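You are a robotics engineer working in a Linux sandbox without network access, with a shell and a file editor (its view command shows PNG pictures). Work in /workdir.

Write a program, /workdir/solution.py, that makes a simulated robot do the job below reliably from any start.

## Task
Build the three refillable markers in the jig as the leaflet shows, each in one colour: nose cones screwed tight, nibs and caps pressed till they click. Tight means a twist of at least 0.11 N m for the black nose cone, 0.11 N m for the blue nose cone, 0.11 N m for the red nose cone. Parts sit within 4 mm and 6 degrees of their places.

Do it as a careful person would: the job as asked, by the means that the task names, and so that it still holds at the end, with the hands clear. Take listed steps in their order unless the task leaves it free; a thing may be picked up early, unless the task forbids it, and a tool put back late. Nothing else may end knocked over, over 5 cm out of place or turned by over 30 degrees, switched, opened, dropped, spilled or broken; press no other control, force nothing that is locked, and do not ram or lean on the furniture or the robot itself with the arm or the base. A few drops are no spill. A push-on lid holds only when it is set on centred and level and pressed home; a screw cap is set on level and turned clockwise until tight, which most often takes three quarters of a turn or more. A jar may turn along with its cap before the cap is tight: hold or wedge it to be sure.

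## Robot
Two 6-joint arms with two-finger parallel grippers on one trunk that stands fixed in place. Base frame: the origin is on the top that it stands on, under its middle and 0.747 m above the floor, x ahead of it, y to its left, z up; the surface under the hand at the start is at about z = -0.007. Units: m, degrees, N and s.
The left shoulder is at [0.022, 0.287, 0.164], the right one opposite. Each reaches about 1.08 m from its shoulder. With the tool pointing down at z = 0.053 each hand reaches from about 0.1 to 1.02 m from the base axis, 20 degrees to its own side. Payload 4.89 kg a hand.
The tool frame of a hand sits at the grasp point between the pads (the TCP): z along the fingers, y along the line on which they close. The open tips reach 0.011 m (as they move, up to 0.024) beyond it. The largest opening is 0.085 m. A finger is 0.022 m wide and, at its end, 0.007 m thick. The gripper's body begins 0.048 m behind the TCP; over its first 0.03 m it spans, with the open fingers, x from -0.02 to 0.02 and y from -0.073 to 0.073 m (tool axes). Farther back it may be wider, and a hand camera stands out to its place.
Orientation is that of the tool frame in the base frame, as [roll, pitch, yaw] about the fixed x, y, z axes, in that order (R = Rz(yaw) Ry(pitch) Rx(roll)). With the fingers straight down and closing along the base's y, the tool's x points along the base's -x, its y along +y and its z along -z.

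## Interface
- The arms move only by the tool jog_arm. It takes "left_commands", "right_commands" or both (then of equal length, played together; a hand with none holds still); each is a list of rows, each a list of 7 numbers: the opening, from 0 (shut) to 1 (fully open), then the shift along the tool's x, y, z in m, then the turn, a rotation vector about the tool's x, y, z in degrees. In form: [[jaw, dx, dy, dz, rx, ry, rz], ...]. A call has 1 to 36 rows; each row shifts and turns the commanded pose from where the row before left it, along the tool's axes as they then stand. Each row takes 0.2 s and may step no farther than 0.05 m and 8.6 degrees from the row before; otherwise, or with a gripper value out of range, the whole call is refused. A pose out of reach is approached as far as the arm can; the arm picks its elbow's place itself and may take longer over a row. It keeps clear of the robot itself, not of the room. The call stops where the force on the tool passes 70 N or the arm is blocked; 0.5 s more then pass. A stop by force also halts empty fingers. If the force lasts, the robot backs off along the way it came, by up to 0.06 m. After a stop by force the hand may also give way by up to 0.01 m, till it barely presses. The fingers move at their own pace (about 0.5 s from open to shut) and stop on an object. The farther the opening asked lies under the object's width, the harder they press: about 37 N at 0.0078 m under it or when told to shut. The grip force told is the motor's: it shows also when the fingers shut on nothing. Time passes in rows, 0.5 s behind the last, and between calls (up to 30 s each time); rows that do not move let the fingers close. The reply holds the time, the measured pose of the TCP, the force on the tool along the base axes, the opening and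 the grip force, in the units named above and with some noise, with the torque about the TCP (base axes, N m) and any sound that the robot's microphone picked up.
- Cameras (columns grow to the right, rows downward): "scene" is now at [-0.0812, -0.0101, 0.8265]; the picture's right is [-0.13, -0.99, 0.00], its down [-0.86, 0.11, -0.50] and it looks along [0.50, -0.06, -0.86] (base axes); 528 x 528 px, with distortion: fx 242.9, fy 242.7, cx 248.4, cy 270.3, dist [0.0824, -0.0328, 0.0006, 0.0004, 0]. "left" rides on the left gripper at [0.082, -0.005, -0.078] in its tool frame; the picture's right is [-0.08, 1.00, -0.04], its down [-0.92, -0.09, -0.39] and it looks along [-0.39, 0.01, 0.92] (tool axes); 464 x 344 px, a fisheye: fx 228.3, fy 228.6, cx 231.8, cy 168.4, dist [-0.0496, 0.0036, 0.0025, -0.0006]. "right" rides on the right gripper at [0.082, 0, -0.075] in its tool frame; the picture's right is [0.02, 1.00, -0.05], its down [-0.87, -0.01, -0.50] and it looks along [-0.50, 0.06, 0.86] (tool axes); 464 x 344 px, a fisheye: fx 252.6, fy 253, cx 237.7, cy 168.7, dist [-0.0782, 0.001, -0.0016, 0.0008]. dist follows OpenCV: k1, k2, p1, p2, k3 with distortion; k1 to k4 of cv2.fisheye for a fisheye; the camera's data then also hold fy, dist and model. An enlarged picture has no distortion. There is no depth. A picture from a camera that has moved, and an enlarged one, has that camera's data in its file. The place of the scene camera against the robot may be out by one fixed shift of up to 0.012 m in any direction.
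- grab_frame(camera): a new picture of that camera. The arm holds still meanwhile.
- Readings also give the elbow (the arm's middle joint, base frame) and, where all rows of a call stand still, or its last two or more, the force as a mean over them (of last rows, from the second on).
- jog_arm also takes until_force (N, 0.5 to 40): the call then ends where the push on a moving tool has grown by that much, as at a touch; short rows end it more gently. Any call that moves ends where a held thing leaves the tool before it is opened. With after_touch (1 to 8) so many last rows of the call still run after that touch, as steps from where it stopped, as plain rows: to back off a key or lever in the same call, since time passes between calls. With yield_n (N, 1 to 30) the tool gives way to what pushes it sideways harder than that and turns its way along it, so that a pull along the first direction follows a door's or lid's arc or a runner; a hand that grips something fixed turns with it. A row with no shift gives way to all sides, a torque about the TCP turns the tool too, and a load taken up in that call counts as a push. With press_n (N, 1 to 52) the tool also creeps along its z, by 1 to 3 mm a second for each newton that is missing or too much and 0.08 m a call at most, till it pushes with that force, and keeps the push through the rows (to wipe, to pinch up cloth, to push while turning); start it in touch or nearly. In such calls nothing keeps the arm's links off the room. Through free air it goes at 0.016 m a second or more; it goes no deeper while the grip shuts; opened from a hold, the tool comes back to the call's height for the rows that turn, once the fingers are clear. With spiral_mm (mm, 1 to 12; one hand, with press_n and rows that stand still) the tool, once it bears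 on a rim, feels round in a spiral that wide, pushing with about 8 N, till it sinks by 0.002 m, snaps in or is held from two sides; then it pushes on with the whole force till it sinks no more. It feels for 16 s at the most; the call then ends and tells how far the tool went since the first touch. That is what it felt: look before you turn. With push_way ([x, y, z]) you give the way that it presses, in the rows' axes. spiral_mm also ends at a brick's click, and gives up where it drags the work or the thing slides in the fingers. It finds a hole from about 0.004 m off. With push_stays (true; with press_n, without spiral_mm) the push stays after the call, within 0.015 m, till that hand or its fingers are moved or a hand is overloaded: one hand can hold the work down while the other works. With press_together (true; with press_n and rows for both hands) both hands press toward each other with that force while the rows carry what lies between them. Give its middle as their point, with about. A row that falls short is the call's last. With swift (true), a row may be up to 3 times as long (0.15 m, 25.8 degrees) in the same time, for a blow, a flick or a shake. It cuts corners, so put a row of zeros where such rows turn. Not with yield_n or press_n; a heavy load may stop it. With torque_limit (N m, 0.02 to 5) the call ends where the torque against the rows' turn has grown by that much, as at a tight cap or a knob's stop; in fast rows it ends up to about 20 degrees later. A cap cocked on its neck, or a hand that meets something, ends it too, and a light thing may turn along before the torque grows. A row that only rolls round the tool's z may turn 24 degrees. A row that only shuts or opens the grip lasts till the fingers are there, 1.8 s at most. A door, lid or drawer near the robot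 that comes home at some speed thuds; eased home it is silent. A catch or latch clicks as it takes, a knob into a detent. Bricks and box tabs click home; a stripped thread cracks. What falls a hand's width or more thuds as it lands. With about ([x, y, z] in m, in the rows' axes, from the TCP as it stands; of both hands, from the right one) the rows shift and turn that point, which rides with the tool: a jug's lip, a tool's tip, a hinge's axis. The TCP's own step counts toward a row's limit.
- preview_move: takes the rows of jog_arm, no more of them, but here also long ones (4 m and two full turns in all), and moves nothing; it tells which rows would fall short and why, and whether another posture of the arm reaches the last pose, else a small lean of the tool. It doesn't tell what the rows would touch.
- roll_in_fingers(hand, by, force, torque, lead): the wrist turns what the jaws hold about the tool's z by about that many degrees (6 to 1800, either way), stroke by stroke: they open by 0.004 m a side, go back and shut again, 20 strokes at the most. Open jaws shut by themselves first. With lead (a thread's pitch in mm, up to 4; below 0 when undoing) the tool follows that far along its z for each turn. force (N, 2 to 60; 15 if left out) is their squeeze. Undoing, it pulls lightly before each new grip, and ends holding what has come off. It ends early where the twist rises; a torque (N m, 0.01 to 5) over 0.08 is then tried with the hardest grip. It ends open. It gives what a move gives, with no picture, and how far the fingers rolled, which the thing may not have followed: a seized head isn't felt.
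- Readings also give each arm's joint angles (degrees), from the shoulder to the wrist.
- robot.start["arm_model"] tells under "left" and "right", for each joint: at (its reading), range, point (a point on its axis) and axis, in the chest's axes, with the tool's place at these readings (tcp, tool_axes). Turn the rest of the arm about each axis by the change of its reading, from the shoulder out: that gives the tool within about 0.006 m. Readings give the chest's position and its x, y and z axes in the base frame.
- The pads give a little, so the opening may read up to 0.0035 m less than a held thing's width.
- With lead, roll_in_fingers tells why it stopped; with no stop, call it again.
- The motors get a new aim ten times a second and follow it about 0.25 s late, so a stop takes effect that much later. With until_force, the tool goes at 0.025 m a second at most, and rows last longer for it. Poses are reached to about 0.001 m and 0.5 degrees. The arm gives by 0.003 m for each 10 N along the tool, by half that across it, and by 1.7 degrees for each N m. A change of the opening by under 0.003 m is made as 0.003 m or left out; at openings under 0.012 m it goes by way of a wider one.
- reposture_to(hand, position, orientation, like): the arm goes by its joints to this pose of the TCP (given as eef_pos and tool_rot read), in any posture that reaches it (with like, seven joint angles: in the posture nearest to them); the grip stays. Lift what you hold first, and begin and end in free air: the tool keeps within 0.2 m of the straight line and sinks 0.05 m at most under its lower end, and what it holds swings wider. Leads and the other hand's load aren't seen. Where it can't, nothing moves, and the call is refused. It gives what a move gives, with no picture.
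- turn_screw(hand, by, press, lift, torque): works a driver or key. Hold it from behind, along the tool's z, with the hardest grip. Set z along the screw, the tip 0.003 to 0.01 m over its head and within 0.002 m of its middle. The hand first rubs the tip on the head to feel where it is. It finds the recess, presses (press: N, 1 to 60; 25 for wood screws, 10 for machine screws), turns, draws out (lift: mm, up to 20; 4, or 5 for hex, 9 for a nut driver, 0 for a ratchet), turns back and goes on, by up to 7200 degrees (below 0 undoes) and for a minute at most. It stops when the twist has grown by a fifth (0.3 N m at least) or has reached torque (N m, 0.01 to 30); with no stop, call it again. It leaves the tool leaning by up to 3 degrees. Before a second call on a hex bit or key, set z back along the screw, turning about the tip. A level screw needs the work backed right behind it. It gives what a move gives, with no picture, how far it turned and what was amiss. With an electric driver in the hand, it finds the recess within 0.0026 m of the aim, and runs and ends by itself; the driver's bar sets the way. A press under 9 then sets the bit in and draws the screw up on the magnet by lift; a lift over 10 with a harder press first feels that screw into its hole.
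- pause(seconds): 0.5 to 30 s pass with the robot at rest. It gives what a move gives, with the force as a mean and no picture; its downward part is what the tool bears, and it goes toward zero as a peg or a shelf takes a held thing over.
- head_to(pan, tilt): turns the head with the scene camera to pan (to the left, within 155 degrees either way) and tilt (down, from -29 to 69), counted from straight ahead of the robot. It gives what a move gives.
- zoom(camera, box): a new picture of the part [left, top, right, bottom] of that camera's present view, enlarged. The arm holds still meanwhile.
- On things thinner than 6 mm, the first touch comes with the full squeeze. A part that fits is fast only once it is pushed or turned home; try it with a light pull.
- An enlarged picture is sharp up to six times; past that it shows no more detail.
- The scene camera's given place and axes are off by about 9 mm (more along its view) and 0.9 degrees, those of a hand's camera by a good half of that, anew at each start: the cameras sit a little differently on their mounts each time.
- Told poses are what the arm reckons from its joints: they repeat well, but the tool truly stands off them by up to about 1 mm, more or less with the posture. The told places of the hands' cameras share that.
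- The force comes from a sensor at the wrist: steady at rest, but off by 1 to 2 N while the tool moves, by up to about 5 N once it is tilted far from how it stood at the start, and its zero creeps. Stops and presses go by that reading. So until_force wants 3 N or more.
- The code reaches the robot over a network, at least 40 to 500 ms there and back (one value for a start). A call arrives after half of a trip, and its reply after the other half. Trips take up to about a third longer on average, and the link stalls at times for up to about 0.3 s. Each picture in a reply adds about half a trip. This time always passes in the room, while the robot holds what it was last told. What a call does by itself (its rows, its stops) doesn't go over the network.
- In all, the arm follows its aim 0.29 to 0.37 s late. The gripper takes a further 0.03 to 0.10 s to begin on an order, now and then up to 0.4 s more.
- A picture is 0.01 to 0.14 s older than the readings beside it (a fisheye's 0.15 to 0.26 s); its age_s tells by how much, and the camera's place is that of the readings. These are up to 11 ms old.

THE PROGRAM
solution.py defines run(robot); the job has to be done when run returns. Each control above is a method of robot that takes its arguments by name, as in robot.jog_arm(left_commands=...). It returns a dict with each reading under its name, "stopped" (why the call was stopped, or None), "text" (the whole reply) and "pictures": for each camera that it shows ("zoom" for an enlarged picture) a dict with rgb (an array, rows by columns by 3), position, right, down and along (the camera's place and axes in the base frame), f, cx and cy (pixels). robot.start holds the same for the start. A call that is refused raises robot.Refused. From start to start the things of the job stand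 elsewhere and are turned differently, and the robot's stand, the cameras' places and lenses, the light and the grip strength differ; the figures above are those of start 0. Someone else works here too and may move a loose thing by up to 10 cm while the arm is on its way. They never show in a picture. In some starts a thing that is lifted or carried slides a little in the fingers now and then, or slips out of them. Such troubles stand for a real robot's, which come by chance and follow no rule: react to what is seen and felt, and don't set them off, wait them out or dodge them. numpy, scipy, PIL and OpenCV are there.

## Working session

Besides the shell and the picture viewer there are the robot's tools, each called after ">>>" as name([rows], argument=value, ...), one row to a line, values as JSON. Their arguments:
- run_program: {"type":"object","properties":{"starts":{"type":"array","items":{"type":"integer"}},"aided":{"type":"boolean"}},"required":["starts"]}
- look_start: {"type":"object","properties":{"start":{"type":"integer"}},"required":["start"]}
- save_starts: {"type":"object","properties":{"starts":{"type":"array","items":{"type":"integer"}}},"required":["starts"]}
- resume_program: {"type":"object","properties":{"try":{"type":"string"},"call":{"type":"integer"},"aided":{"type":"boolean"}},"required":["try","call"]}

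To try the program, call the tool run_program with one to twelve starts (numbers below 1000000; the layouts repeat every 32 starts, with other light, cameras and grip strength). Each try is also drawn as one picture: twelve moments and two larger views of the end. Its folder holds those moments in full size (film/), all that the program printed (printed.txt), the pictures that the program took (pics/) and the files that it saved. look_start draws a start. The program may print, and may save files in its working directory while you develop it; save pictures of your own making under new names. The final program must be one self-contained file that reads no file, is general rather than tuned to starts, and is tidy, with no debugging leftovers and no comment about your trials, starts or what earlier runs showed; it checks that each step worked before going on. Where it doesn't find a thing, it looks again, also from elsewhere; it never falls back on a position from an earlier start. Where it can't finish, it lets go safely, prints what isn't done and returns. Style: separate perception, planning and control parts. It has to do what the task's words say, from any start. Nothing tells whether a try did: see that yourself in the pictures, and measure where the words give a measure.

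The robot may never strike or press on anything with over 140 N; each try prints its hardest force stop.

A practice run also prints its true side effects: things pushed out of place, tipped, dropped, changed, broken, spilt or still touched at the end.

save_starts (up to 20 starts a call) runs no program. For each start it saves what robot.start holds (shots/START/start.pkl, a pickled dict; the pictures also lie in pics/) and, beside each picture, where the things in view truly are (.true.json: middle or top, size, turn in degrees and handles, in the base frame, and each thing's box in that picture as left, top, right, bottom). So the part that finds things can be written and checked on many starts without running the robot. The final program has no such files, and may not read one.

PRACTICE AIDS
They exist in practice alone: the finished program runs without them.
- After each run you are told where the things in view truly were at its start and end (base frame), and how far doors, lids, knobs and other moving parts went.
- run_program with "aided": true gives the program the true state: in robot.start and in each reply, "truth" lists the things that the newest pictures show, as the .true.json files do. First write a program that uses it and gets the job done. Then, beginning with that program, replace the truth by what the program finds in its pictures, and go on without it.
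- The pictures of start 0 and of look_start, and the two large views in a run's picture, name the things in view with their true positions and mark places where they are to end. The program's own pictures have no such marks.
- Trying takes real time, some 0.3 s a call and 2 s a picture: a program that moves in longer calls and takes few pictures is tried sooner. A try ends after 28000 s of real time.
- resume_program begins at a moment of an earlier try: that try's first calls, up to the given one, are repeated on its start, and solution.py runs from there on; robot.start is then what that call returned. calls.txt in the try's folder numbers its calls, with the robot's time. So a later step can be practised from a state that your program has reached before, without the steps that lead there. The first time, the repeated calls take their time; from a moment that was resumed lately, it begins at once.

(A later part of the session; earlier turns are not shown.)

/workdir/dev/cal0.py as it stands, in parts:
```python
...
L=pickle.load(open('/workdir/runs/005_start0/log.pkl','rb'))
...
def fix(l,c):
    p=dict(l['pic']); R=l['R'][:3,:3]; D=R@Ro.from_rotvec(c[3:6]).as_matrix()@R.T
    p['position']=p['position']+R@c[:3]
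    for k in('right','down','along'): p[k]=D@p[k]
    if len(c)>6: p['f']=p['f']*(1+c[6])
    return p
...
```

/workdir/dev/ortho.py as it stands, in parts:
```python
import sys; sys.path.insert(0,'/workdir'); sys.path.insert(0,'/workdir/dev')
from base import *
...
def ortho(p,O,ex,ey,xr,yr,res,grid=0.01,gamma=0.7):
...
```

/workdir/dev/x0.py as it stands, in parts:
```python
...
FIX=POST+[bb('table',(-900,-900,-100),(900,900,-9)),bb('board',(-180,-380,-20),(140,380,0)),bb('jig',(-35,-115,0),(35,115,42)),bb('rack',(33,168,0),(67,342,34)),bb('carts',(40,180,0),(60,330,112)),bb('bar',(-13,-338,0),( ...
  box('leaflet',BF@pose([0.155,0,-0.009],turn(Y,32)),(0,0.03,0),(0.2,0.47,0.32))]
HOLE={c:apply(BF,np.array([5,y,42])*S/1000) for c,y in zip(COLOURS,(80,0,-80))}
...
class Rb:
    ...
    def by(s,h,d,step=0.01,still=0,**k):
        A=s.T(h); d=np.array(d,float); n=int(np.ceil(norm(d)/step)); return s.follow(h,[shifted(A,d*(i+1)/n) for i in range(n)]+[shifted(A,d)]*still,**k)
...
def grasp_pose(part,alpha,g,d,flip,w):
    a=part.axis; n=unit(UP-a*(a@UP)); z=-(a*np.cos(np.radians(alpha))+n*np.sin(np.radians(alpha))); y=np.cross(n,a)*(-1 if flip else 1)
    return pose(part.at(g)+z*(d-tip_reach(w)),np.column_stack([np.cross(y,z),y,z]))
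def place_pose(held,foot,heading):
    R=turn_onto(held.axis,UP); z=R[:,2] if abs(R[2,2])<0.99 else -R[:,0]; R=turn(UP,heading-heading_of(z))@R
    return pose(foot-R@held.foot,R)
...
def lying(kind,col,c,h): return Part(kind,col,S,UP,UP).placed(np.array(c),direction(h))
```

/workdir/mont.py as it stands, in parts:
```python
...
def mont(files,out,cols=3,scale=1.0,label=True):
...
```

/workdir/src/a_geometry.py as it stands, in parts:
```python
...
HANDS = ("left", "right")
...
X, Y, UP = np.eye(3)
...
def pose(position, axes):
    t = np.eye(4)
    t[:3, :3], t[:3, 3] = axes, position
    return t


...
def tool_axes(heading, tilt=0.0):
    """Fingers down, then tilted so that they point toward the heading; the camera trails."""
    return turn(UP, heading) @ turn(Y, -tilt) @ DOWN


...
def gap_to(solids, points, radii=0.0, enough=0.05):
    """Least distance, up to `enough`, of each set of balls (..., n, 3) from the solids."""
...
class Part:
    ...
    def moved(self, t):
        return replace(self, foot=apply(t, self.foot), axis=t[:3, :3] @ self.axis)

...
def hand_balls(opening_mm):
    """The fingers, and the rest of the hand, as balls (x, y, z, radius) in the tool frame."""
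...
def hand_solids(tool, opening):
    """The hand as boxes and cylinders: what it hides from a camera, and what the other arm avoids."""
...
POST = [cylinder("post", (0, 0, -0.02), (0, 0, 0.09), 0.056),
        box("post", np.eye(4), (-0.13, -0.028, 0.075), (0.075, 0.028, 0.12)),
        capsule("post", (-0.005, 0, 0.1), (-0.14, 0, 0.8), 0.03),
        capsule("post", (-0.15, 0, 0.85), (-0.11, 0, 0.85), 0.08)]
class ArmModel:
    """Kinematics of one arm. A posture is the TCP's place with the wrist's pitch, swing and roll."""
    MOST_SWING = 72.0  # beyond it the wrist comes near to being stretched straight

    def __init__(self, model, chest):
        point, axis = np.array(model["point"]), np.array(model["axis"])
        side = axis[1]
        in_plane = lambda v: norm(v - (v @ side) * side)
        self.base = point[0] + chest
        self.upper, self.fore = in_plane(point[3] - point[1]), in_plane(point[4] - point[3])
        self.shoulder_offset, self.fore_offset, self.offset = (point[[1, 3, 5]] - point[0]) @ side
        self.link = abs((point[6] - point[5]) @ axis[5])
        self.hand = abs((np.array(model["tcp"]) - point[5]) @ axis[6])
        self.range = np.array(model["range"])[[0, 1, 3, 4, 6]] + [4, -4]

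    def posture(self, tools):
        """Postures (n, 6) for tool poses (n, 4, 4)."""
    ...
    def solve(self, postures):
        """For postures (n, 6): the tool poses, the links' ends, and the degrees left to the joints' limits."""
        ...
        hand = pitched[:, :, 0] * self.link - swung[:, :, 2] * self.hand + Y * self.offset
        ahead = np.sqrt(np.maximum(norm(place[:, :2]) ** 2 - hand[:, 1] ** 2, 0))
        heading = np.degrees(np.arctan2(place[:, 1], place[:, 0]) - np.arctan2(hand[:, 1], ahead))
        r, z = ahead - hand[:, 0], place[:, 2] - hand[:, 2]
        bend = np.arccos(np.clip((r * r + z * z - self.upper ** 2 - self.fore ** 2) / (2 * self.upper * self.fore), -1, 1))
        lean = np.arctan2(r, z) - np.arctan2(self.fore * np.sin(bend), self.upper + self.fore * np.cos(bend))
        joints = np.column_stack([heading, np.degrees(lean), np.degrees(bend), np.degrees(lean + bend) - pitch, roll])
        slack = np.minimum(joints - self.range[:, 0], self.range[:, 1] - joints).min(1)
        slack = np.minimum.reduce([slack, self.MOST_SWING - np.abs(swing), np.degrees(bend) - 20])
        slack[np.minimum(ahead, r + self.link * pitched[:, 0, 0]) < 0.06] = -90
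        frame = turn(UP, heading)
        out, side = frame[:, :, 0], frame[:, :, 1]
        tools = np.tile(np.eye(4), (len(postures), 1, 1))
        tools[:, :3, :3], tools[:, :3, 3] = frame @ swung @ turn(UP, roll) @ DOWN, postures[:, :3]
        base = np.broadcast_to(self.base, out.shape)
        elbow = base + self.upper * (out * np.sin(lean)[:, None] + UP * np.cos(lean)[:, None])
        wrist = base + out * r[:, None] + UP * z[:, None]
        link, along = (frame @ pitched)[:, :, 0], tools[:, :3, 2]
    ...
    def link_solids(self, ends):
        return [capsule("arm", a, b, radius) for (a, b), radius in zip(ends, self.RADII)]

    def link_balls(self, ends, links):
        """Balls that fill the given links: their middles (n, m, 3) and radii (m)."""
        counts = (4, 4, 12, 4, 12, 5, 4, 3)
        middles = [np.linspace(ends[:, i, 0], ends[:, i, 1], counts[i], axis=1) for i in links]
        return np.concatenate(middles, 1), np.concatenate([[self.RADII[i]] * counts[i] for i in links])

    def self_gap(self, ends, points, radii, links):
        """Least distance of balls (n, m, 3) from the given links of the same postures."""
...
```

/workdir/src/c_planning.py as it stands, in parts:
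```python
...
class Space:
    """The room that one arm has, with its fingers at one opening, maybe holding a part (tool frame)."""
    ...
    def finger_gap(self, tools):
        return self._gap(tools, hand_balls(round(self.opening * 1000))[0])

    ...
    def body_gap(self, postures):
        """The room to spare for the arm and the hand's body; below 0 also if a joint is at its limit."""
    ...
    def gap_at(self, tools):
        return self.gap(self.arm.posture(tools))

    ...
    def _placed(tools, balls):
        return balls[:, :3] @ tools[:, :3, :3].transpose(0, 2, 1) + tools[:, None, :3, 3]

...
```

```bash
cd /workdir && cat > dev/an8.py <<'EOF'
exec(open('/workdir/src/a_geometry.py').read()); exec(open('/workdir/src/c_planning.py').read())
import pickle,re,collections
np.set_printoptions(precision=3,suppress=True,linewidth=220)
s0=pickle.load(open('/workdir/shots/0/start.pkl','rb'))
arms={h:ArmModel(s0['arm_model'][h],np.array(s0['chest position'])) for h in HANDS}; arm=arms['right']
TL=pose([0.45,0.45,0.4],tool_axes(0)); oth=arms['left'].link_solids(arms['left'].solve(arms['left'].posture(TL))[1][0])+hand_solids(TL,0.085)
out=pickle.load(open('/workdir/runs/011_start0/prev.pkl','rb'))
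def gaps(q):
    T,ends,slack=arm.solve(q); fin,body=hand_balls(42); B=np.vstack([fin,body]); P=Space._placed(T,B)
    w,wr=arm.link_balls(ends,(5,6,7)); al,ar=arm.link_balls(ends,(2,3,4,5,6,7))
    return dict(slack=slack/1000,**{f'h{i}':arm.self_gap(ends,P,B[:,3],(i,)) for i in range(6)},**{f'w{i}':arm.self_gap(ends,w,wr,(i,)) for i in range(3)},
      hp=gap_to(POST,P,B[:,3],0.3),ap=gap_to(POST,al,ar,0.3),ho=gap_to(oth,P,B[:,3],0.3),ao=gap_to(oth,al,ar,0.3),hz=(P[...,2]-B[:,3]).min(1),az=(al[...,2]-ar).min(1))
if __name__=='__main__':
  C=collections.Counter()
  for path,t in out:
    m=re.search(r'\(row (\d+): ([^;)]*)',t)
    C[m.group(2) if m else t]+=1
  print(C)
  for why in C:
    if 'every' in why: continue
    print('==',why); n=0
    for path,t in out:
        m=re.search(r'\(row (\d+): ([^;)]*)',t)
        if m and m.group(2)==why and n<45:
            n+=1; q=path[int(m.group(1))-1]; g=gaps(q); print(q,{k:int(v[0]*1000) for k,v in g.items() if v[0]<(0.06 if k!='slack' else 0.005)},re.search(r'short by[^;]*',t).group(0) if 'short by' in t else '', re.search(r'short: ([^(]*)',t).group(1))
  q=arm.posture(pose([0.4051,-0.2377,0.0479],Rotation.from_euler('xyz',[-179.6,-30.1,31.2],degrees=True).as_matrix())); print(q,{k:int(v[0]*1000) for k,v in gaps(q).items()})
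EOF
python3 dev/an8.py
```

```text
Counter({'every row is in reach': 574, "the arm would meet the robot's body": 86, 'the arm would meet the other arm': 40})
== the arm would meet the other arm
[  0.226   0.251   0.086 -55.231  18.592 128.146] {'h5': 29, 'ap': 35, 'ho': 31, 'hz': 47} short by 0.009 m and 3.0 degrees row 12 
[  0.34    0.074   0.148  60.488 -55.45   68.705] {'h4': 3, 'h5': -4, 'ap': 49, 'ho': 51, 'ao': -12} short by 0.025 m and 13.0 degrees row 12 
[  0.33    0.224   0.121  10.967 -44.045   7.807] {'h4': 21, 'h5': 16, 'ap': 42, 'ho': 25, 'ao': -15} short by 0.015 m and 2.0 degrees row 12 
[ 0.217  0.269  0.164 -2.624 45.149 30.855] {'h5': 29, 'ho': 8} short by 0.032 m and 4.0 degrees row 12 
[  0.256   0.063   0.141  28.999 -55.056 -39.953] {'h4': 30, 'h5': 18, 'hp': 57, 'ap': 50, 'ho': 43, 'ao': -6} short by 0.009 m and 2.0 degrees row 11, 12 
[  0.182   0.208   0.173 -43.848  41.784 -59.383] {'h5': 29, 'ho': 21} short by 0.009 m and 1.0 degrees row 10, 11, 12 
[  0.276   0.056   0.164  40.415 -43.574  62.981] {'h4': 7, 'h5': 1, 'ho': 46, 'ao': -17} short by 0.007 m and 3.0 degrees row 10, 11, 12 
[  0.307   0.1     0.093  25.231 -46.007 -50.567] {'h4': 45, 'h5': 20, 'ho': 39, 'ao': -21, 'hz': 55} short by 0.026 m and 5.0 degrees row 8, 9, 10, 11, 12 
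[  0.208   0.131   0.135  62.692 -19.481 -21.581] {'h5': 27, 'ap': 14, 'ho': -4, 'ao': -7} short by 0.023 m and 4.0 degrees row 12 
[  0.37    0.237   0.129 -12.011 -53.634 -84.086] {'h4': 39, 'h5': 18, 'ap': 43, 'ho': 30, 'ao': -26} short by 0.037 m and 9.0 degrees row 11, 12 
[  0.301   0.156   0.078  46.129 -41.554 -49.929] {'h4': 52, 'h5': 22, 'ap': 19, 'ho': 3, 'ao': -17, 'hz': 39} short by 0.036 m and 6.0 degrees row 10, 11, 12 
[  0.147   0.222   0.124 -63.848  39.735 -53.545] {'h5': 29, 'hp': 47, 'ap': 32, 'ho': -2, 'az': 52} short by 0.039 m and 6.0 degrees row 12 
[  0.174   0.065   0.081  23.232 -29.458  94.417] {'h4': 59, 'h5': 25, 'hp': 59, 'ap': 44, 'ho': 42, 'ao': -6, 'hz': 46} short by 0.003 m and 1.0 degrees row 11, 12 
[   0.315    0.175    0.141   43.2    -48.138 -114.133] {'h4': 32, 'h5': 20, 'ap': 21, 'ho': 13, 'ao': -19} short by 0.026 m and 7.0 degrees row 10, 11, 12 
[  0.176   0.21    0.094  -4.512   5.484 -51.527] {'h5': 29, 'ho': -8, 'ao': 33} short by 0.048 m and 2.0 degrees row 10, 11, 12 
[ 0.164  0.286  0.037 34.359 30.875 77.15 ] {'h5': 29, 'ho': 6, 'hz': 0} short by 0.046 m and 7.0 degrees row 12 
[  0.365   0.254   0.062  17.379 -39.663 -21.878] {'h4': 54, 'h5': 22, 'ap': 29, 'ho': 59, 'ao': 11, 'hz': 25} short by 0.004 m and 0.0 degrees row 11, 12 
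[  0.174   0.193   0.052   3.256  -8.175 -58.442] {'h5': 29, 'ho': -6, 'ao': -13, 'hz': 25} short by 0.046 m and 3.0 degrees row 10, 11, 12 
[  0.257   0.134   0.17   16.138 -35.268 -12.262] {'h4': 58, 'h5': 24, 'ho': 19, 'ao': -23} short by 0.014 m and 2.0 degrees row 9, 10, 11, 12 
[  0.181   0.174   0.119  23.879  11.867 -82.858] {'h5': 29, 'ho': -16} short by 0.029 m and 5.0 degrees row 10, 11, 12 
[  0.225   0.253   0.087 -52.507   6.007 -87.931] {'h5': 29, 'ap': 9, 'ho': 5, 'hz': 49} short by 0.017 m and 3.0 degrees row 12 
[  0.132   0.15    0.167  21.091  11.265 137.081] {'h5': 29, 'ho': 4, 'ao': 43} short by 0.026 m and 10.0 degrees row 12 
[  0.385   0.087   0.045  60.022 -62.864  83.998] {'h4': 24, 'h5': 15, 'ap': 43, 'ao': 10, 'hz': -1, 'az': 40} short by 0.03 m and 15.0 degrees row 12 
[  0.231   0.208   0.056 -35.088 -19.649 141.916] {'h5': 27, 'ap': 7, 'ho': 21, 'ao': 57, 'hz': 27} short by 0.007 m and 2.0 degrees row 12 
[   0.299    0.282    0.133  -23.632  -36.031 -146.053] {'h4': 47, 'h5': 23, 'ap': 55, 'ho': -5, 'ao': -43} short by 0.039 m and 11.0 degrees row 12 
[  0.167   0.059   0.094  42.784 -11.508  50.507] {'h5': 29, 'hp': 56, 'ho': 34, 'ao': 6, 'hz': 59} short by 0.005 m and 1.0 degrees row 11, 12 
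[  0.412   0.216   0.082  -6.32  -53.528  78.496] {'h4': 16, 'h5': 9, 'ap': 46, 'ao': 11, 'hz': 53} short by 0.026 m and 6.0 degrees row 10, 11, 12 
[  0.25   -0.006   0.14   49.543 -52.702  50.252] {'h4': -14, 'h5': -20, 'ao': 13} short by 0.017 m and 9.0 degrees row 9, 10, 11, 12 
[  0.188   0.178   0.138 -18.261 -14.765 -22.535] {'h5': 28, 'ap': 40, 'ho': 15, 'ao': 43} short by 0.021 m and 1.0 degrees row 12 
[   0.187    0.004    0.167   63.803  -21.238 -127.093] {'h5': 27, 'ho': 50, 'ao': 1} short by 0.006 m and 2.0 degrees row 11, 12 
[  0.241   0.107   0.157  22.954 -65.666 -18.52 ] {'h4': 10, 'h5': 7, 'ap': 15, 'ho': 26, 'ao': 15} short by 0.007 m and 2.0 degrees row 12 
[  0.298   0.285   0.045 -63.878 -42.866  73.643] {'h4': 18, 'h5': 12, 'ap': -16, 'ho': 13, 'ao': 9, 'hz': 1, 'az': -30} short by 0.022 m and 3.0 degrees row 12 
[  0.313   0.085   0.048  36.782 -41.06  111.702] {'h4': 52, 'h5': 22, 'ap': 57, 'ho': 52, 'ao': -2, 'hz': 10} short by 0.021 m and 10.0 degrees row 11, 12 
[  0.158   0.183   0.132  37.104  52.207 -44.577] {'h5': 29, 'ho': 32} short by 0.008 m and 2.0 degrees row 12 
[  0.354   0.203   0.124 -46.409 -54.01   -4.679] {'h4': 16, 'h5': 12, 'ap': 30, 'ho': 41, 'ao': 16} short by 0.008 m and 1.0 degrees row 11, 12 
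[ 0.204  0.196  0.195 45.006 17.86  12.79 ] {'h5': 29, 'ho': 37} short by 0.004 m and 0.0 degrees row 11, 12 
[  0.23    0.108   0.144  25.326 -37.829 -97.932] {'h4': 53, 'h5': 23, 'ho': 2, 'ao': -54} short by 0.036 m and 8.0 degrees row 9, 10, 11, 12 
[  0.176   0.029   0.17   40.835 -36.713 101.905] {'h4': 57, 'h5': 23, 'ho': 38, 'ao': -23} short by 0.025 m and 13.0 degrees row 10, 11, 12 
[  0.341   0.288   0.09  -47.37  -35.348 -78.091] {'h4': 58, 'h5': 24, 'ap': 32, 'ho': 17, 'ao': 0, 'hz': 53} short by 0.025 m and 6.0 degrees row 12 
[ 0.187  0.217  0.181 24.493 -2.361 49.907] {'h5': 29, 'ho': 6, 'ao': 35} short by 0.029 m and 5.0 degrees row 11, 12 
== the arm would meet the robot's body
[  0.397  -0.474   0.197   9.995 -71.077  81.795] {'slack': 0, 'h4': 16, 'h5': 10} short by 0.018 m and 7.0 degrees row 12 
[  0.214  -0.22    0.031  31.623 -59.361 -31.472] {'h4': 28, 'h5': 16, 'hp': 51, 'ap': 7, 'hz': -7} short by 0.004 m and 1.0 degrees row 12 
[   0.334   -0.196    0.138  -40.595  -10.008 -110.806] {'slack': 0, 'h5': 29, 'w0': 17, 'w1': 8, 'w2': 13} short by 0.003 m and 5.0 degrees row 9, 10, 11, 12 
[  0.415  -0.38    0.127 -39.677  -2.233 -12.123] {'slack': -1, 'h5': 29, 'w0': 9, 'w1': 0, 'w2': 5} short by 0.015 m and 5.0 degrees row 8, 9, 10, 11, 12 
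[  0.425  -0.372   0.196 -50.347  -6.311 -28.426] {'slack': 0, 'h5': 29, 'w0': 22, 'w1': 16, 'w2': 20} short by 0.003 m and 1.0 degrees row 11, 12 
[  0.4    -0.331   0.167 -38.437   9.291  10.059] {'slack': 0, 'h5': 29, 'w0': 20, 'w1': 17, 'w2': 18} short by 0.003 m and 1.0 degrees row 10, 11, 12 
[  0.217  -0.366   0.106   1.586 -40.298  77.527] {'slack': 0, 'h0': 31, 'h1': 25, 'h4': 25, 'h5': 20, 'w0': 17, 'w1': 25, 'w2': 20} short by 0.007 m and 3.0 degrees row 11, 12 
[  0.196   0.087   0.14   -9.888 -52.306  49.105] {'h4': -14, 'h5': -20, 'hp': 34, 'ap': -49} short by 0.03 m and 7.0 degrees row 12 
[  0.186  -0.026   0.069 -16.079 -46.969  78.651] {'h4': 20, 'h5': 14, 'hp': -23, 'ap': -35, 'hz': 35} short by 0.022 m and 9.0 degrees row 12 
[  0.307  -0.54    0.187 -36.469 -33.028 -37.307] {'slack': 0, 'h5': 24, 'w0': 17, 'w1': 15, 'w2': 15} short by 0.019 m and 6.0 degrees row 12 
[  0.164   0.009   0.149 -17.886 -41.561 -27.225] {'h4': 52, 'h5': 22, 'hp': 5, 'ap': -38} short by 0.018 m and 3.0 degrees row 12 
[   0.254    0.15     0.136  -40.288  -53.27  -112.371] {'h4': 27, 'h5': 18, 'ap': -33, 'ho': 7} short by 0.028 m and 11.0 degrees row 12 
[  0.374  -0.083   0.073  -6.079 -65.417  92.856] {'h4': 19, 'h5': 13, 'ap': 29, 'hz': 51} short by 0.01 m and 7.0 degrees row 12 
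[  0.439  -0.413   0.169 -39.463  19.63  -20.391] {'slack': 0, 'h5': 29, 'w0': 19, 'w1': 14, 'w2': 16} short by 0.006 m and 2.0 degrees row 9, 10, 11, 12 
[  0.45   -0.247   0.134 -55.769   7.547  90.285] {'slack': 0, 'h5': 29, 'w0': 25, 'w1': 13, 'w2': 22} short by 0.007 m and 7.0 degrees row 10, 11, 12 
[  0.221  -0.218   0.087 -12.519 -52.554  75.373] {'slack': -2, 'h4': 13, 'h5': 5, 'w0': 11, 'w1': -3, 'w2': 0, 'hz': 54} short by 0.014 m and 8.0 degrees row 9, 10, 11, 12 
[  0.271   0.103   0.023 -51.825 -34.667 111.028] {'h4': 54, 'h5': 24, 'hp': 16, 'ap': -44, 'hz': -12, 'az': 5} short by 0.008 m and 2.0 degrees row 12 
[  0.463  -0.107   0.104 -18.963 -60.624 133.358] {'h4': 21, 'h5': 12} short by 0.009 m and 8.0 degrees row 11, 12 
[  0.139   0.082   0.162  65.118 -66.848  93.843] {'h4': 16, 'h5': 9, 'hp': 38, 'ap': 27, 'ho': 17, 'ao': 54} short by 0.01 m and 5.0 degrees row 12 
[  0.209  -0.044   0.196 -45.681  28.105 -59.425] {'slack': 0, 'h5': 29, 'w0': 18, 'w1': 12, 'w2': 15} short by 0.01 m and 3.0 degrees row 9, 10, 11, 12 
[  0.167  -0.009   0.037 -57.415 -62.929  20.653] {'h4': -31, 'h5': -34, 'hp': -34, 'ap': -40, 'hz': -20, 'az': -50} short by 0.023 m and 4.0 degrees row 11, 12 
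[  0.182  -0.361   0.184  39.349  -7.449 140.864] {'h0': 30, 'h1': -7, 'h2': 24, 'h5': 29} short by 0.004 m and 1.0 degrees row 12 
[  0.489  -0.096   0.054 -17.595 -58.936 -46.653] {'h4': 23, 'h5': 15, 'hz': 6} short by 0.007 m and 3.0 degrees row 10, 11, 12 
[  0.224  -0.076   0.156 -18.728  44.91  -76.104] {'slack': 0, 'h5': 29, 'w0': 15, 'w1': 16, 'w2': 14} short by 0.008 m and 3.0 degrees row 9, 10, 11, 12 
[ 0.384 -0.47   0.111 -0.929 42.784 45.471] {'slack': -2, 'h1': -14, 'h2': 6, 'h5': 29, 'w0': -4, 'w1': 9, 'w2': 4, 'ap': 14} short by 0.029 m and 8.0 degrees row 10, 11, 12 
[  0.33   -0.345   0.071 -17.926 -47.174 -71.294] {'slack': -1, 'h4': 46, 'h5': 20, 'w0': 18, 'w1': 1, 'w2': 6, 'hz': 43} short by 0.014 m and 7.0 degrees row 9, 10, 11, 12 
[  0.452  -0.313   0.137 -39.644  23.572  40.521] {'slack': 0, 'h5': 29, 'w0': 17, 'w1': 7, 'w2': 12} short by 0.007 m and 3.0 degrees row 9, 10, 11, 12 
[  0.212  -0.306   0.065  48.334 -58.966 -36.163] {'h0': 45, 'h1': 45, 'h4': 26, 'h5': 17, 'ap': 38, 'hz': 22} short by 0.008 m and 4.0 degrees row 10, 11, 12 
[   0.279   -0.117    0.055   32.017   59.801 -122.081] {'slack': -1, 'h5': 29, 'w0': 17, 'w1': 11, 'w2': 7, 'hz': 16} short by 0.008 m and 7.0 degrees row 11, 12 
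[  0.479  -0.293   0.13  -37.961  39.472  13.578] {'slack': 0, 'h5': 29, 'w0': 26, 'w1': 12, 'w2': 18} short by 0.008 m and 3.0 degrees row 7, 8, 9, 10, 11, 12 
[  0.304  -0.444   0.126 -18.43  -40.035  56.677] {'slack': 0, 'h4': 7, 'h5': 4, 'w0': 12, 'w1': 9, 'w2': 8} short by 0.016 m and 3.0 degrees row 10, 11, 12 
[  0.262   0.062   0.12  -58.102 -53.112 -59.892] {'h4': 32, 'h5': 18, 'hp': 19, 'ap': -33, 'hz': 55, 'az': 48} short by 0.018 m and 7.0 degrees row 11, 12 
[  0.235  -0.143   0.07   53.527 -63.614  44.378] {'h4': -27, 'h5': -35, 'hp': -16, 'ap': -37, 'hz': 34} short by 0.004 m and 3.0 degrees row 12 
[  0.592  -0.258   0.122 -51.721 -64.449 102.068] {'h4': 16, 'h5': 9, 'az': 46} short by 0.009 m and 4.0 degrees row 12 
[  0.354   0.055   0.184 -66.779 -66.807 143.197] {'h4': 14, 'h5': 7, 'ap': -24} short by 0.021 m and 8.0 degrees row 12 
[  0.43   -0.208   0.181   7.11  -59.176 112.601] {'h4': 23, 'h5': 16} short by 0.002 m and 7.0 degrees row 12 
[  0.169  -0.288   0.056   6.337 -11.174 -42.359] {'slack': 1, 'h0': 48, 'h1': -1, 'h2': 15, 'h5': 29, 'w0': 26, 'w1': 37, 'w2': 31, 'hz': 27} short by 0.012 m and 2.0 degrees row 12 
[  0.337  -0.203   0.114 -20.114  31.19    8.378] {'slack': -1, 'h1': 39, 'h2': 59, 'h5': 29, 'w0': 3, 'w1': 2, 'w2': 2} short by 0.008 m and 3.0 degrees row 10, 11, 12 
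[  0.546   0.03    0.078   3.58  -64.305  95.37 ] {'h4': 20, 'h5': 14, 'hz': 54} short by 0.017 m and 6.0 degrees row 11, 12 
[  0.555  -0.07    0.057  -8.512 -57.334 128.902] {'h4': 25, 'h5': 17, 'hz': 25} short by 0.006 m and 3.0 degrees row 11, 12 
[  0.234   0.131   0.129 -21.394 -50.354  17.314] {'h4': -2, 'h5': -4, 'ap': -30, 'ho': 53} short by 0.016 m and 3.0 degrees row 10, 11, 12 
[  0.286  -0.447   0.095  48.743 -62.261 103.661] {'h4': 20, 'h5': 13, 'hz': 52} short by 0.013 m and 7.0 degrees row 11, 12 
[  0.566  -0.39    0.078  66.855 -61.426 -48.333] {'h4': 19, 'h5': 10, 'hz': 23} short by 0.009 m and 2.0 degrees row 12 
[  0.629  -0.323   0.165 -14.471 -57.004 -59.739] {'h4': 26, 'h5': 17} short by 0.004 m and 2.0 degrees row 11, 12 
[  0.435  -0.209   0.122 -37.585  38.396 -62.27 ] {'slack': -1, 'h5': 29, 'w0': 18, 'w1': 3, 'w2': 10} short by 0.007 m and 6.0 degrees row 10, 11, 12 
[[   0.405   -0.238    0.048  -25.168   17.083 -148.677]] {'slack': 0, 'h0': 191, 'h1': 152, 'h2': 160, 'h3': 343, 'h4': 100, 'h5': 29, 'w0': 33, 'w1': 18, 'w2': 22, 'hp': 300, 'ap': 192, 'ho': 300, 'ao': 300, 'hz': 23, 'az': 109}
```

```bash
cd /workdir && cat > dev/an8b.py <<'EOF'
from an8 import *
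ok=[];bad=[]
for path,t in out:
    m=re.search(r'short: row ([\d, ]+)',t)
    k=int(m.group(1).split(',')[0])-1 if m else 12
    ok+=list(path[:k])
    if m: bad.append((path[k],t))
ok=np.array(ok); G=gaps(ok)
for k,v in G.items(): print(k,np.sort(v*1000)[:12].round(1))
print('swing',np.sort(ok[:,4])[:20],np.sort(ok[:,4])[-5:])
for q,t in bad:
    g={k:v[0]*1000 for k,v in gaps(q).items()}
    if g['slack']>2 and q[4]>-54 and g['ho']>25 and g['ao']>12 and g['hp']>5 and g['ap']>0 and g['h1']>5: print(q,{k:int(v) for k,v in g.items() if v<60},t[20:120])
print(sorted(round(gaps(q)['slack'][0]*1000,1) for q,t in bad)[:50])
EOF
cd dev && python3 an8b.py
```

```text
slack [-7.7 -4.3 -1.2  0.2  0.3  0.3  0.3  0.3  0.5  0.5  0.6  0.9]
h0 [23.4 23.8 28.3 30.9 34.3 47.9 48.2 48.7 50.1 50.7 52.1 52.7]
h1 [ 0.4 10.2 11.3 11.7 17.3 21.8 23.8 25.  25.5 27.4 28.5 33. ]
h2 [18.9 27.9 36.4 38.7 42.4 42.4 43.  50.3 58.6 59.9 61.5 62.5]
h3 [177.5 178.9 191.  199.8 200.7 200.8 203.8 204.9 205.9 206.8 207.4 208.9]
h4 [-37.5 -31.8 -31.5 -26.6 -26.4 -26.3 -25.9 -23.9 -23.8 -23.2 -22.9 -21.7]
h5 [-41.5 -37.3 -35.5 -34.8 -33.3 -32.2 -31.4 -30.3 -29.6 -29.3 -27.7 -27.5]
w0 [21.2 23.4 26.5 27.3 30.4 30.8 31.3 31.8 32.  32.2 32.9 33.1]
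w1 [12.7 18.1 19.2 19.2 19.3 19.6 21.7 21.9 22.7 22.9 25.1 25.1]
w2 [16.7 16.9 20.4 21.7 23.3 23.5 23.5 25.1 26.8 27.3 27.4 28.2]
hp [-35.5 -32.2 -19.3 -19.3 -18.8 -16.1 -14.  -12.4 -11.2 -10.4  -2.4  -2.1]
ap [-29.7 -20.7 -18.9 -17.8 -17.5 -17.4 -17.3 -15.8 -15.4 -14.8 -14.3 -13.8]
ho [ 7.6 18.5 23.2 25.2 25.6 28.8 29.2 29.6 31.8 33.4 34.1 34.5]
ao [-7.   1.1  2.7  2.7  6.4  7.8  9.6  9.6 11.2 12.  12.8 13. ]
hz [-66.6 -58.1 -44.7 -41.9 -40.4 -40.  -39.4 -38.9 -38.7 -27.3 -27.  -23.5]
az [-84.3 -72.2 -49.3 -47.9 -45.8 -42.4 -42.4 -37.3 -34.2 -34.2 -28.5 -24.3]
swing [-71.45  -70.889 -70.251 -70.08  -68.983 -67.638 -67.101 -66.866 -66.437 -66.069 -65.868 -65.482 -65.14  -64.968 -64.383 -64.227 -64.057 -63.503 -63.221 -62.179] [70.483 71.054 71.545 71.661 71.669]
[  0.226   0.251   0.086 -55.231  18.592 128.146] {'slack': 40, 'h5': 29, 'ap': 35, 'ho': 31, 'hz': 47} l short: row 12 (row 12: the arm would meet the other arm; short by 0.009 m and 3.0 degrees; no clea
[  0.25   -0.006   0.14   49.543 -52.702  50.252] {'slack': 19, 'h4': -14, 'h5': -20, 'ao': 13} l short: row 9, 10, 11, 12 (row 9: the arm would meet the other arm; short by 0.017 m and 9.0 degree
[  0.158   0.183   0.132  37.104  52.207 -44.577] {'slack': 19, 'h5': 29, 'ho': 32} l short: row 12 (row 12: the arm would meet the other arm; short by 0.008 m and 2.0 degrees; no clea
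[ 0.204  0.196  0.195 45.006 17.86  12.79 ] {'slack': 30, 'h5': 29, 'ho': 37} l short: row 11, 12 (row 11: the arm would meet the other arm; short by 0.004 m and 0.0 degrees; no 
[np.float64(-3.7), np.float64(-2.6), np.float64(-2.2), np.float64(-2.2), np.float64(-2.1), np.float64(-1.9), np.float64(-1.8), np.float64(-1.7), np.float64(-1.6), np.float64(-1.5), np.float64(-1.4), np.float64(-1.4), np.float64(-1.3), np.float64(-1.1), np.float64(-0.9), np.float64(-0.8), np.float64(-0.8), np.float64(-0.8), np.float64(-0.6), np.float64(-0.6), np.float64(-0.4), np.float64(-0.2), np.float64(-0.1), np.float64(-0.1), np.float64(-0.0), np.float64(0.1), np.float64(0.2), np.float64(0.3), np.float64(0.4), np.float64(0.4), np.float64(0.6), np.float64(0.7), np.float64(0.9), np.float64(1.7), np.float64(2.1), np.float64(4.0), np.float64(4.4), np.float64(5.2), np.float64(5.2), np.float64(6.1), np.float64(6.2), np.float64(6.3), np.float64(6.6), np.float64(7.0), np.float64(7.4), np.float64(7.6), np.float64(7.7), np.float64(8.4), np.float64(8.7), np.float64(8.9)]
```

```bash
cd /workdir && python3 - <<'EOF'
p='src/a_geometry.py'; s=open(p).read()
s=s.replace('''    MOST_SWING = 72.0  # beyond it the wrist comes near to being stretched straight
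''','''    SWING_RANGE = (-52.0, 72.0)  # from the hand lying beside the forearm to the wrist nearly straight
''')
s=s.replace("[[0, 1, 3, 4, 6]] + [4, -4]","[[0, 1, 3, 4, 6]] + [6, -6]")
s=s.replace("""        slack = np.minimum.reduce([slack, self.MOST_SWING - np.abs(swing), np.degrees(bend) - 20])
""","""        outward = swing * np.sign(self.offset)
        slack = np.minimum.reduce([slack, outward - self.SWING_RANGE[0], self.SWING_RANGE[1] - outward,
                                   np.degrees(bend) - 20])
""")
open(p,'w').write(s)
EOF
cat >> dev/x0.py <<'EOF'
def options(sp,p,foot,g,d,w,wo,alphas=(45,52,60,70,80)):
    out=[]
    for al in alphas:
        for flip in (False,True):
            G=grasp_pose(p,al,g,d,flip,w); sp.opening=wo; g0=sp.body_gap(sp.arm.posture(G))[0]; f0=sp.finger_gap(G)[0]
            if g0<0: continue
            held=p.moved(np.linalg.inv(G)); hs=np.arange(-180,180,10); sp.opening=w
            gp=sp.gap_at([place_pose(held,foot,x) for x in hs])
            out.append((al,flip,round(g0,4),round(f0,4),[int(x) for x in hs[gp>0.002]]))
    return out
EOF
cat > /tmp/t.py <<'EOF'
class Fake: start=pickle.load(open('/workdir/shots/0/start.pkl','rb'))
b=Rb(Fake); H=HOLE['red']*[1,1,0]
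for nm,p,foot,g,d,w in [('cone',lying('cone','red',[0.4125,-0.2337,0.0157],211.5),0.104,0.018,0.006,0.028),('nib',lying('nib','red',[0.5672,-0.3393,-0.002],75),0.12,0.024,-0.002,0.0095),('cap',lying('cap','red',[0.5055,-0.163,0.015],222),0.125,0.025,0.006,0.027)]:
  for h in HANDS:
    sp=Space(b.arm[h],FIX,0.04)
    for o in options(sp,p,H+UP*foot,g,d,w,w+0.012): print(nm,h,o)
EOF
cat src/a_geometry.py src/c_planning.py dev/x0.py /tmp/t.py > /tmp/tt.py; python3 /tmp/tt.py
```

```text
cone left (45, False, np.float64(0.015), np.float64(-0.006), [-180, -170, -160, -150, -140, -130, -120, -110, -100, -90, -80, -70, -60, -50, -40, -30, -20, -10, 0, 10, 20, 30, 40, 50, 60, 70, 80, 90, 100, 110, 160, 170])
cone left (45, True, np.float64(0.0081), np.float64(-0.006), [-180, -170, -160, -150, -140, -130, -120, -110, -100, -90, -80, -70, -60, -30, -20, -10, 0, 10, 20, 30, 40, 70, 80, 90, 100, 110, 120, 130, 140, 150, 160, 170])
cone left (52, False, np.float64(0.022), np.float64(-0.005), [-180, -170, -160, -150, -140, -130, -120, -110, -100, -90, -80, -70, -60, -50, -40, -30, -20, -10, 0, 10, 20, 30, 40, 50, 60, 70, 80, 90, 100, 160, 170])
cone left (52, True, np.float64(0.022), np.float64(-0.005), [-180, -170, -160, -150, -140, -130, -120, -110, -100, -90, -80, -70, -60, -30, -20, -10, 0, 10, 20, 30, 70, 80, 90, 100, 110, 120, 130, 140, 150, 160, 170])
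cone left (60, False, np.float64(0.0274), np.float64(-0.0051), [-180, -170, -160, -150, -140, -130, -120, -110, -100, -90, -80, -70, -60, -50, -40, -30, -20, -10, 50, 60, 70, 80, 90, 100, 170])
cone left (60, True, np.float64(0.0274), np.float64(-0.0051), [-180, -170, -160, -150, -140, -130, -120, -110, -100, -90, -80, -70, -30, -20, -10, 80, 90, 100, 110, 120, 130, 140, 150, 160, 170])
cone left (70, False, np.float64(0.0332), np.float64(-0.0055), [-180, -130, -120, -110, -50, -40, -30, 60, 70, 80, 90])
cone left (70, True, np.float64(0.0332), np.float64(-0.0055), [-180, -130, -120, -110, 150, 160, 170])
cone left (80, False, np.float64(0.0376), np.float64(-0.0059), [])
cone left (80, True, np.float64(0.0376), np.float64(-0.0059), [])
cone right (70, False, np.float64(0.0332), np.float64(-0.0055), [-100, -90, -80, -70, 0, 10, 80, 90, 100, 110, 120, 130, 140, 150])
cone right (70, True, np.float64(0.0332), np.float64(-0.0055), [-180, -170, -160, -130, -120, -110, -100, -90, 0, 10, 80, 90, 100, 110, 120, 130, 140, 150, 160, 170])
cone right (80, False, np.float64(0.0376), np.float64(-0.0059), [90, 100, 110, 120])
cone right (80, True, np.float64(0.0376), np.float64(-0.0059), [-180, -170, -160, -120, -110, -100, -90, 90, 100, 110, 120, 130, 140, 150, 160, 170])
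nib left (60, False, np.float64(0.0274), np.float64(0.0015), [-180, -170, -160, -150, -140, -130, -120, -110, -100, -90, -80, -70, -60, -50, -40, -30, -20, -10, 50, 60, 70, 80, 90, 100, 170])
nib left (60, True, np.float64(0.0274), np.float64(0.0015), [-180, -170, -160, -150, -140, -130, -120, -110, -100, -90, -80, -70, -30, -20, -10, 80, 90, 100, 140, 150, 160, 170])
nib left (70, False, np.float64(0.042), np.float64(0.0034), [-170, -160, -140, -130, -120, -110, -100, -60, -50, -40, -30, 60, 70, 80])
nib left (70, True, np.float64(0.042), np.float64(0.0034), [-170, -160, -140, -130, -120, -110, -100, 160, 170])
nib left (80, False, np.float64(0.042), np.float64(0.0054), [-50, -40, 60])
nib left (80, True, np.float64(0.042), np.float64(0.0054), [])
nib right (45, True, np.float64(0.0051), np.float64(-0.0011), [-180, -170, -160, -150, -140, -130, -120, -110, -100, -90, -80, -50, -40, -30, -20, -10, 0, 10, 40, 50, 60, 70, 80, 90, 100, 110, 120, 130, 140, 150, 160, 170])
nib right (52, False, np.float64(0.0097), np.float64(0.0001), [-180, -120, -110, -100, -90, -80, -70, -60, -50, -40, -30, -20, -10, 0, 10, 20, 70, 80, 90, 100, 110, 120, 130, 140, 150, 160, 170])
nib right (52, True, np.float64(0.0234), np.float64(0.0001), [-180, -170, -160, -150, -140, -130, -120, -110, -100, -90, -40, -30, -20, -10, 0, 10, 70, 80, 90, 100, 110, 120, 130, 140, 150, 160, 170])
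nib right (60, False, np.float64(0.0235), np.float64(0.0015), [-120, -110, -100, -90, -80, -70, -60, -10, 0, 10, 80, 90, 100, 110, 120, 130, 140, 150, 160, 170])
nib right (60, True, np.float64(0.0368), np.float64(0.0015), [-180, -170, -160, -150, -140, -130, -120, -110, -100, -90, -10, 0, 10, 80, 90, 100, 110, 120, 130, 140, 150, 160, 170])
nib right (70, False, np.float64(0.042), np.float64(0.0034), [-100, -90, -80, -70, 0, 10, 80, 90, 100, 110, 120, 130, 140, 150])
nib right (70, True, np.float64(0.042), np.float64(0.0034), [-180, -170, -160, -140, -130, -120, -110, -100, -90, 0, 10, 80, 90, 100, 110, 120, 130, 140, 150, 160, 170])
nib right (80, False, np.float64(0.042), np.float64(0.0054), [90, 100, 110, 120])
nib right (80, True, np.float64(0.042), np.float64(0.0054), [-180, -170, -160, -120, -110, -100, 90, 100, 110, 120, 130, 140, 150, 160, 170])
cap left (45, False, np.float64(0.0119), np.float64(0.0023), [-180, -170, -160, -150, -140, -130, -120, -110, -100, -90, -80, -70, -60, -50, -40, -30, -20, -10, 0, 10, 20, 30, 40, 50, 60, 70, 80, 90, 100, 110, 160, 170])
cap left (52, False, np.float64(0.0232), np.float64(0.0029), [-180, -170, -160, -150, -140, -130, -120, -110, -100, -90, -80, -70, -60, -50, -40, -30, -20, -10, 0, 10, 20, 30, 40, 50, 60, 70, 80, 90, 100, 160, 170])
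cap left (52, True, np.float64(0.0099), np.float64(0.0029), [-180, -170, -160, -150, -140, -130, -120, -110, -100, -90, -80, -70, -60, -30, -20, -10, 0, 10, 20, 30, 70, 80, 90, 100, 110, 120, 130, 140, 150, 160, 170])
cap left (60, False, np.float64(0.0344), np.float64(0.0038), [-180, -170, -160, -150, -140, -130, -120, -110, -100, -90, -80, -70, -60, -50, -40, -30, -20, -10, 50, 60, 70, 80, 90, 100, 170])
cap left (60, True, np.float64(0.0292), np.float64(0.0038), [-180, -170, -160, -150, -140, -130, -120, -110, -100, -90, -80, -70, -30, -20, -10, 80, 90, 100, 110, 130, 140, 150, 160, 170])
cap left (70, False, np.float64(0.0416), np.float64(0.0052), [-180, -170, -160, -140, -130, -120, -110, -100, -60, -50, -40, -30, 60, 70, 80, 90])
cap left (70, True, np.float64(0.0416), np.float64(0.0052), [-180, -170, -160, -140, -130, -120, -110, -100, 160, 170])
cap left (80, False, np.float64(0.042), np.float64(0.0068), [-50, -40, -30])
cap left (80, True, np.float64(0.042), np.float64(0.0068), [])
cap right (45, False, np.float64(0.0252), np.float64(0.0023), [-180, -130, -120, -110, -100, -90, -80, -70, -60, -50, -40, -30, -20, -10, 0, 10, 20, 30, 40, 50, 60, 70, 80, 90, 100, 110, 120, 130, 140, 150, 160, 170])
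cap right (52, False, np.float64(0.0291), np.float64(0.0029), [-180, -120, -110, -100, -90, -80, -70, -60, -50, -40, -30, -20, -10, 0, 10, 20, 70, 80, 90, 100, 110, 120, 130, 140, 150, 160, 170])
cap right (52, True, np.float64(0.0099), np.float64(0.0029), [-180, -170, -160, -150, -140, -130, -120, -110, -100, -90, -40, -30, -20, -10, 0, 10, 70, 80, 90, 100, 110, 120, 130, 140, 150, 160, 170])
cap right (60, False, np.float64(0.0344), np.float64(0.0038), [-120, -110, -100, -90, -80, -70, -10, 0, 10, 20, 80, 90, 100, 110, 120, 130, 140, 150, 160, 170])
cap right (60, True, np.float64(0.0292), np.float64(0.0038), [-180, -170, -160, -150, -140, -130, -120, -110, -100, -90, -10, 0, 10, 80, 90, 100, 110, 120, 130, 140, 150, 160, 170])
cap right (70, False, np.float64(0.0416), np.float64(0.0052), [-100, -90, -80, -70, 0, 10, 20, 80, 90, 100, 110, 120, 130, 140, 150])
cap right (70, True, np.float64(0.0416), np.float64(0.0052), [-180, -170, -160, -140, -130, -120, -110, -100, -90, 0, 10, 80, 90, 100, 110, 120, 130, 140, 150, 160, 170])
cap right (80, False, np.float64(0.042), np.float64(0.0068), [90, 100, 110, 120])
cap right (80, True, np.float64(0.042), np.float64(0.0068), [-180, -170, -160, -120, -110, -100, 90, 100, 110, 120, 130, 140, 150, 160, 170])
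```

```bash
cd /workdir && cat > /tmp/o.py <<'EOF'
import sys; sys.path.insert(0,'/workdir/dev')
from cal0 import *
print([(i,l['tag'],l['cam']) for i,l in enumerate(L)])
ims=[l['pic']['rgb'][:,:,::-1].copy() for l in L]
for i,im in enumerate(ims): cv2.putText(im,str(i),(5,30),0,1,(0,255,255),2)
mont(ims,'/workdir/v/a.png',8,0.42)
EOF
python3 /tmp/o.py
```

```text
[(0, 'gripx', 'left'), (1, 'gripx', 'left'), (2, 'gripx', 'left'), (3, 'gripy', 'left'), (4, 'gripy', 'left'), (5, 'gripy', 'left'), (6, 'gripy', 'left'), (7, 'gripy2', 'left'), (8, 'post', 'right'), (9, 'post', 'right'), (10, 'jig', 'right'), (11, 'jig', 'right'), (12, 'jig', 'right'), (13, 'jig', 'right'), (14, 'jig', 'right'), (15, 'jig', 'right'), (16, 'jig', 'right'), (17, 'jig', 'right'), (18, 'part', 'right'), (19, 'part', 'right'), (20, 'part', 'right'), (21, 'part', 'right'), (22, 'part', 'right'), (23, 'part', 'right'), (24, 'part', 'right'), (25, 'part', 'right'), (26, 'part', 'right'), (27, 'part', 'right'), (28, 'part', 'right'), (29, 'barrel', 'right'), (30, 'barrel', 'right'), (31, 'barrel', 'right')]
```

View /workdir/v/a.png

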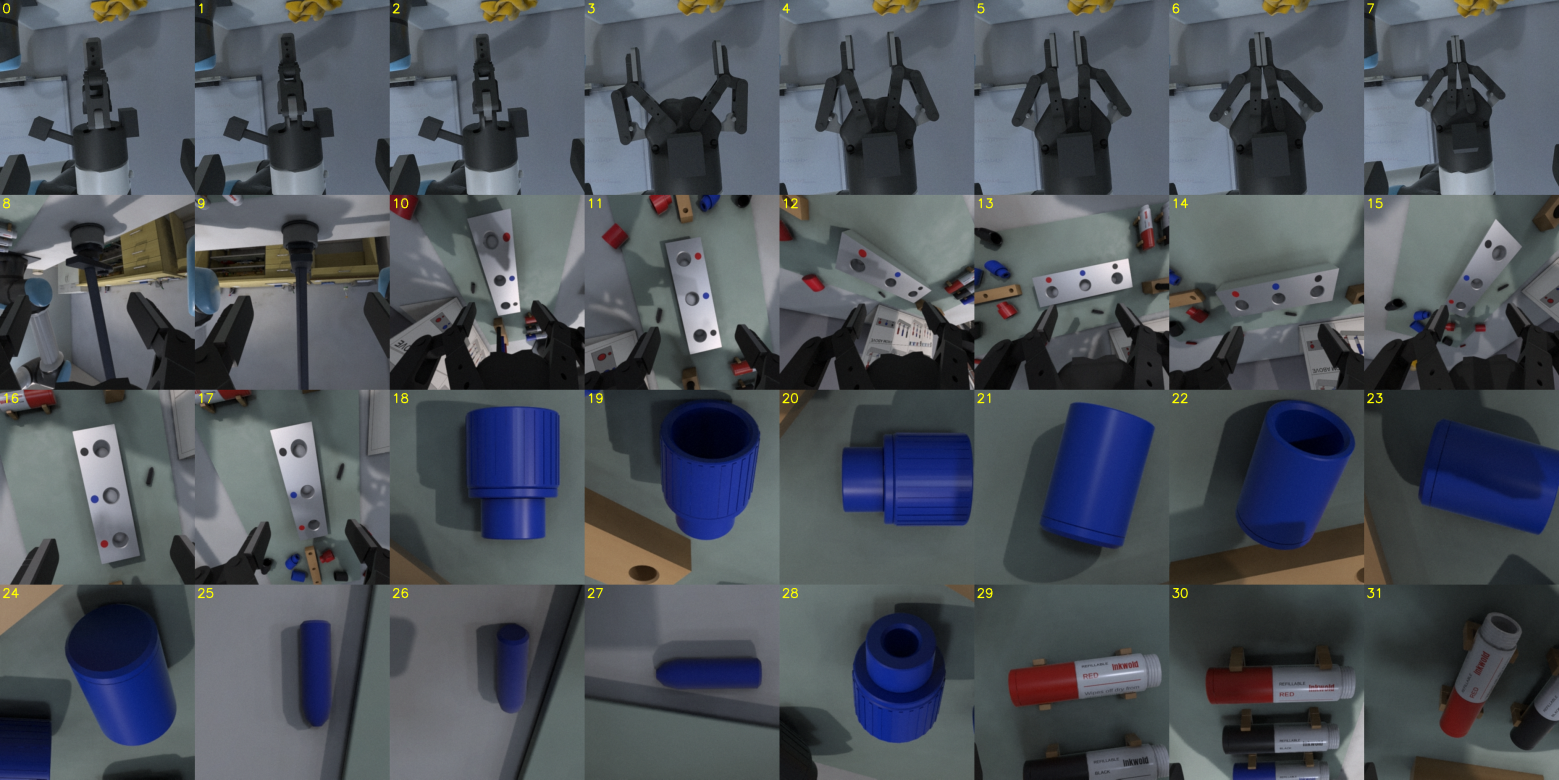

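```bash
cd /workdir && cat > /tmp/o.py <<'EOF'
import sys; sys.path.insert(0,'/workdir/dev')
from cal0 import *
ex=rot([0,0,1],10.9)@[1,0,0]; ey=np.cross([0,0,1],ex)
ims=[ortho(fix(L[i],C),[0.3501,-0.0395,0.0167],ex,ey,(-0.1,0.1),(-0.36,-0.1),0.0005) for i in (13,17,14,11,19,22)]
mont(ims,'/workdir/v/a.png',3,1)
EOF
python3 /tmp/o.py
```

```text
(no output)
```

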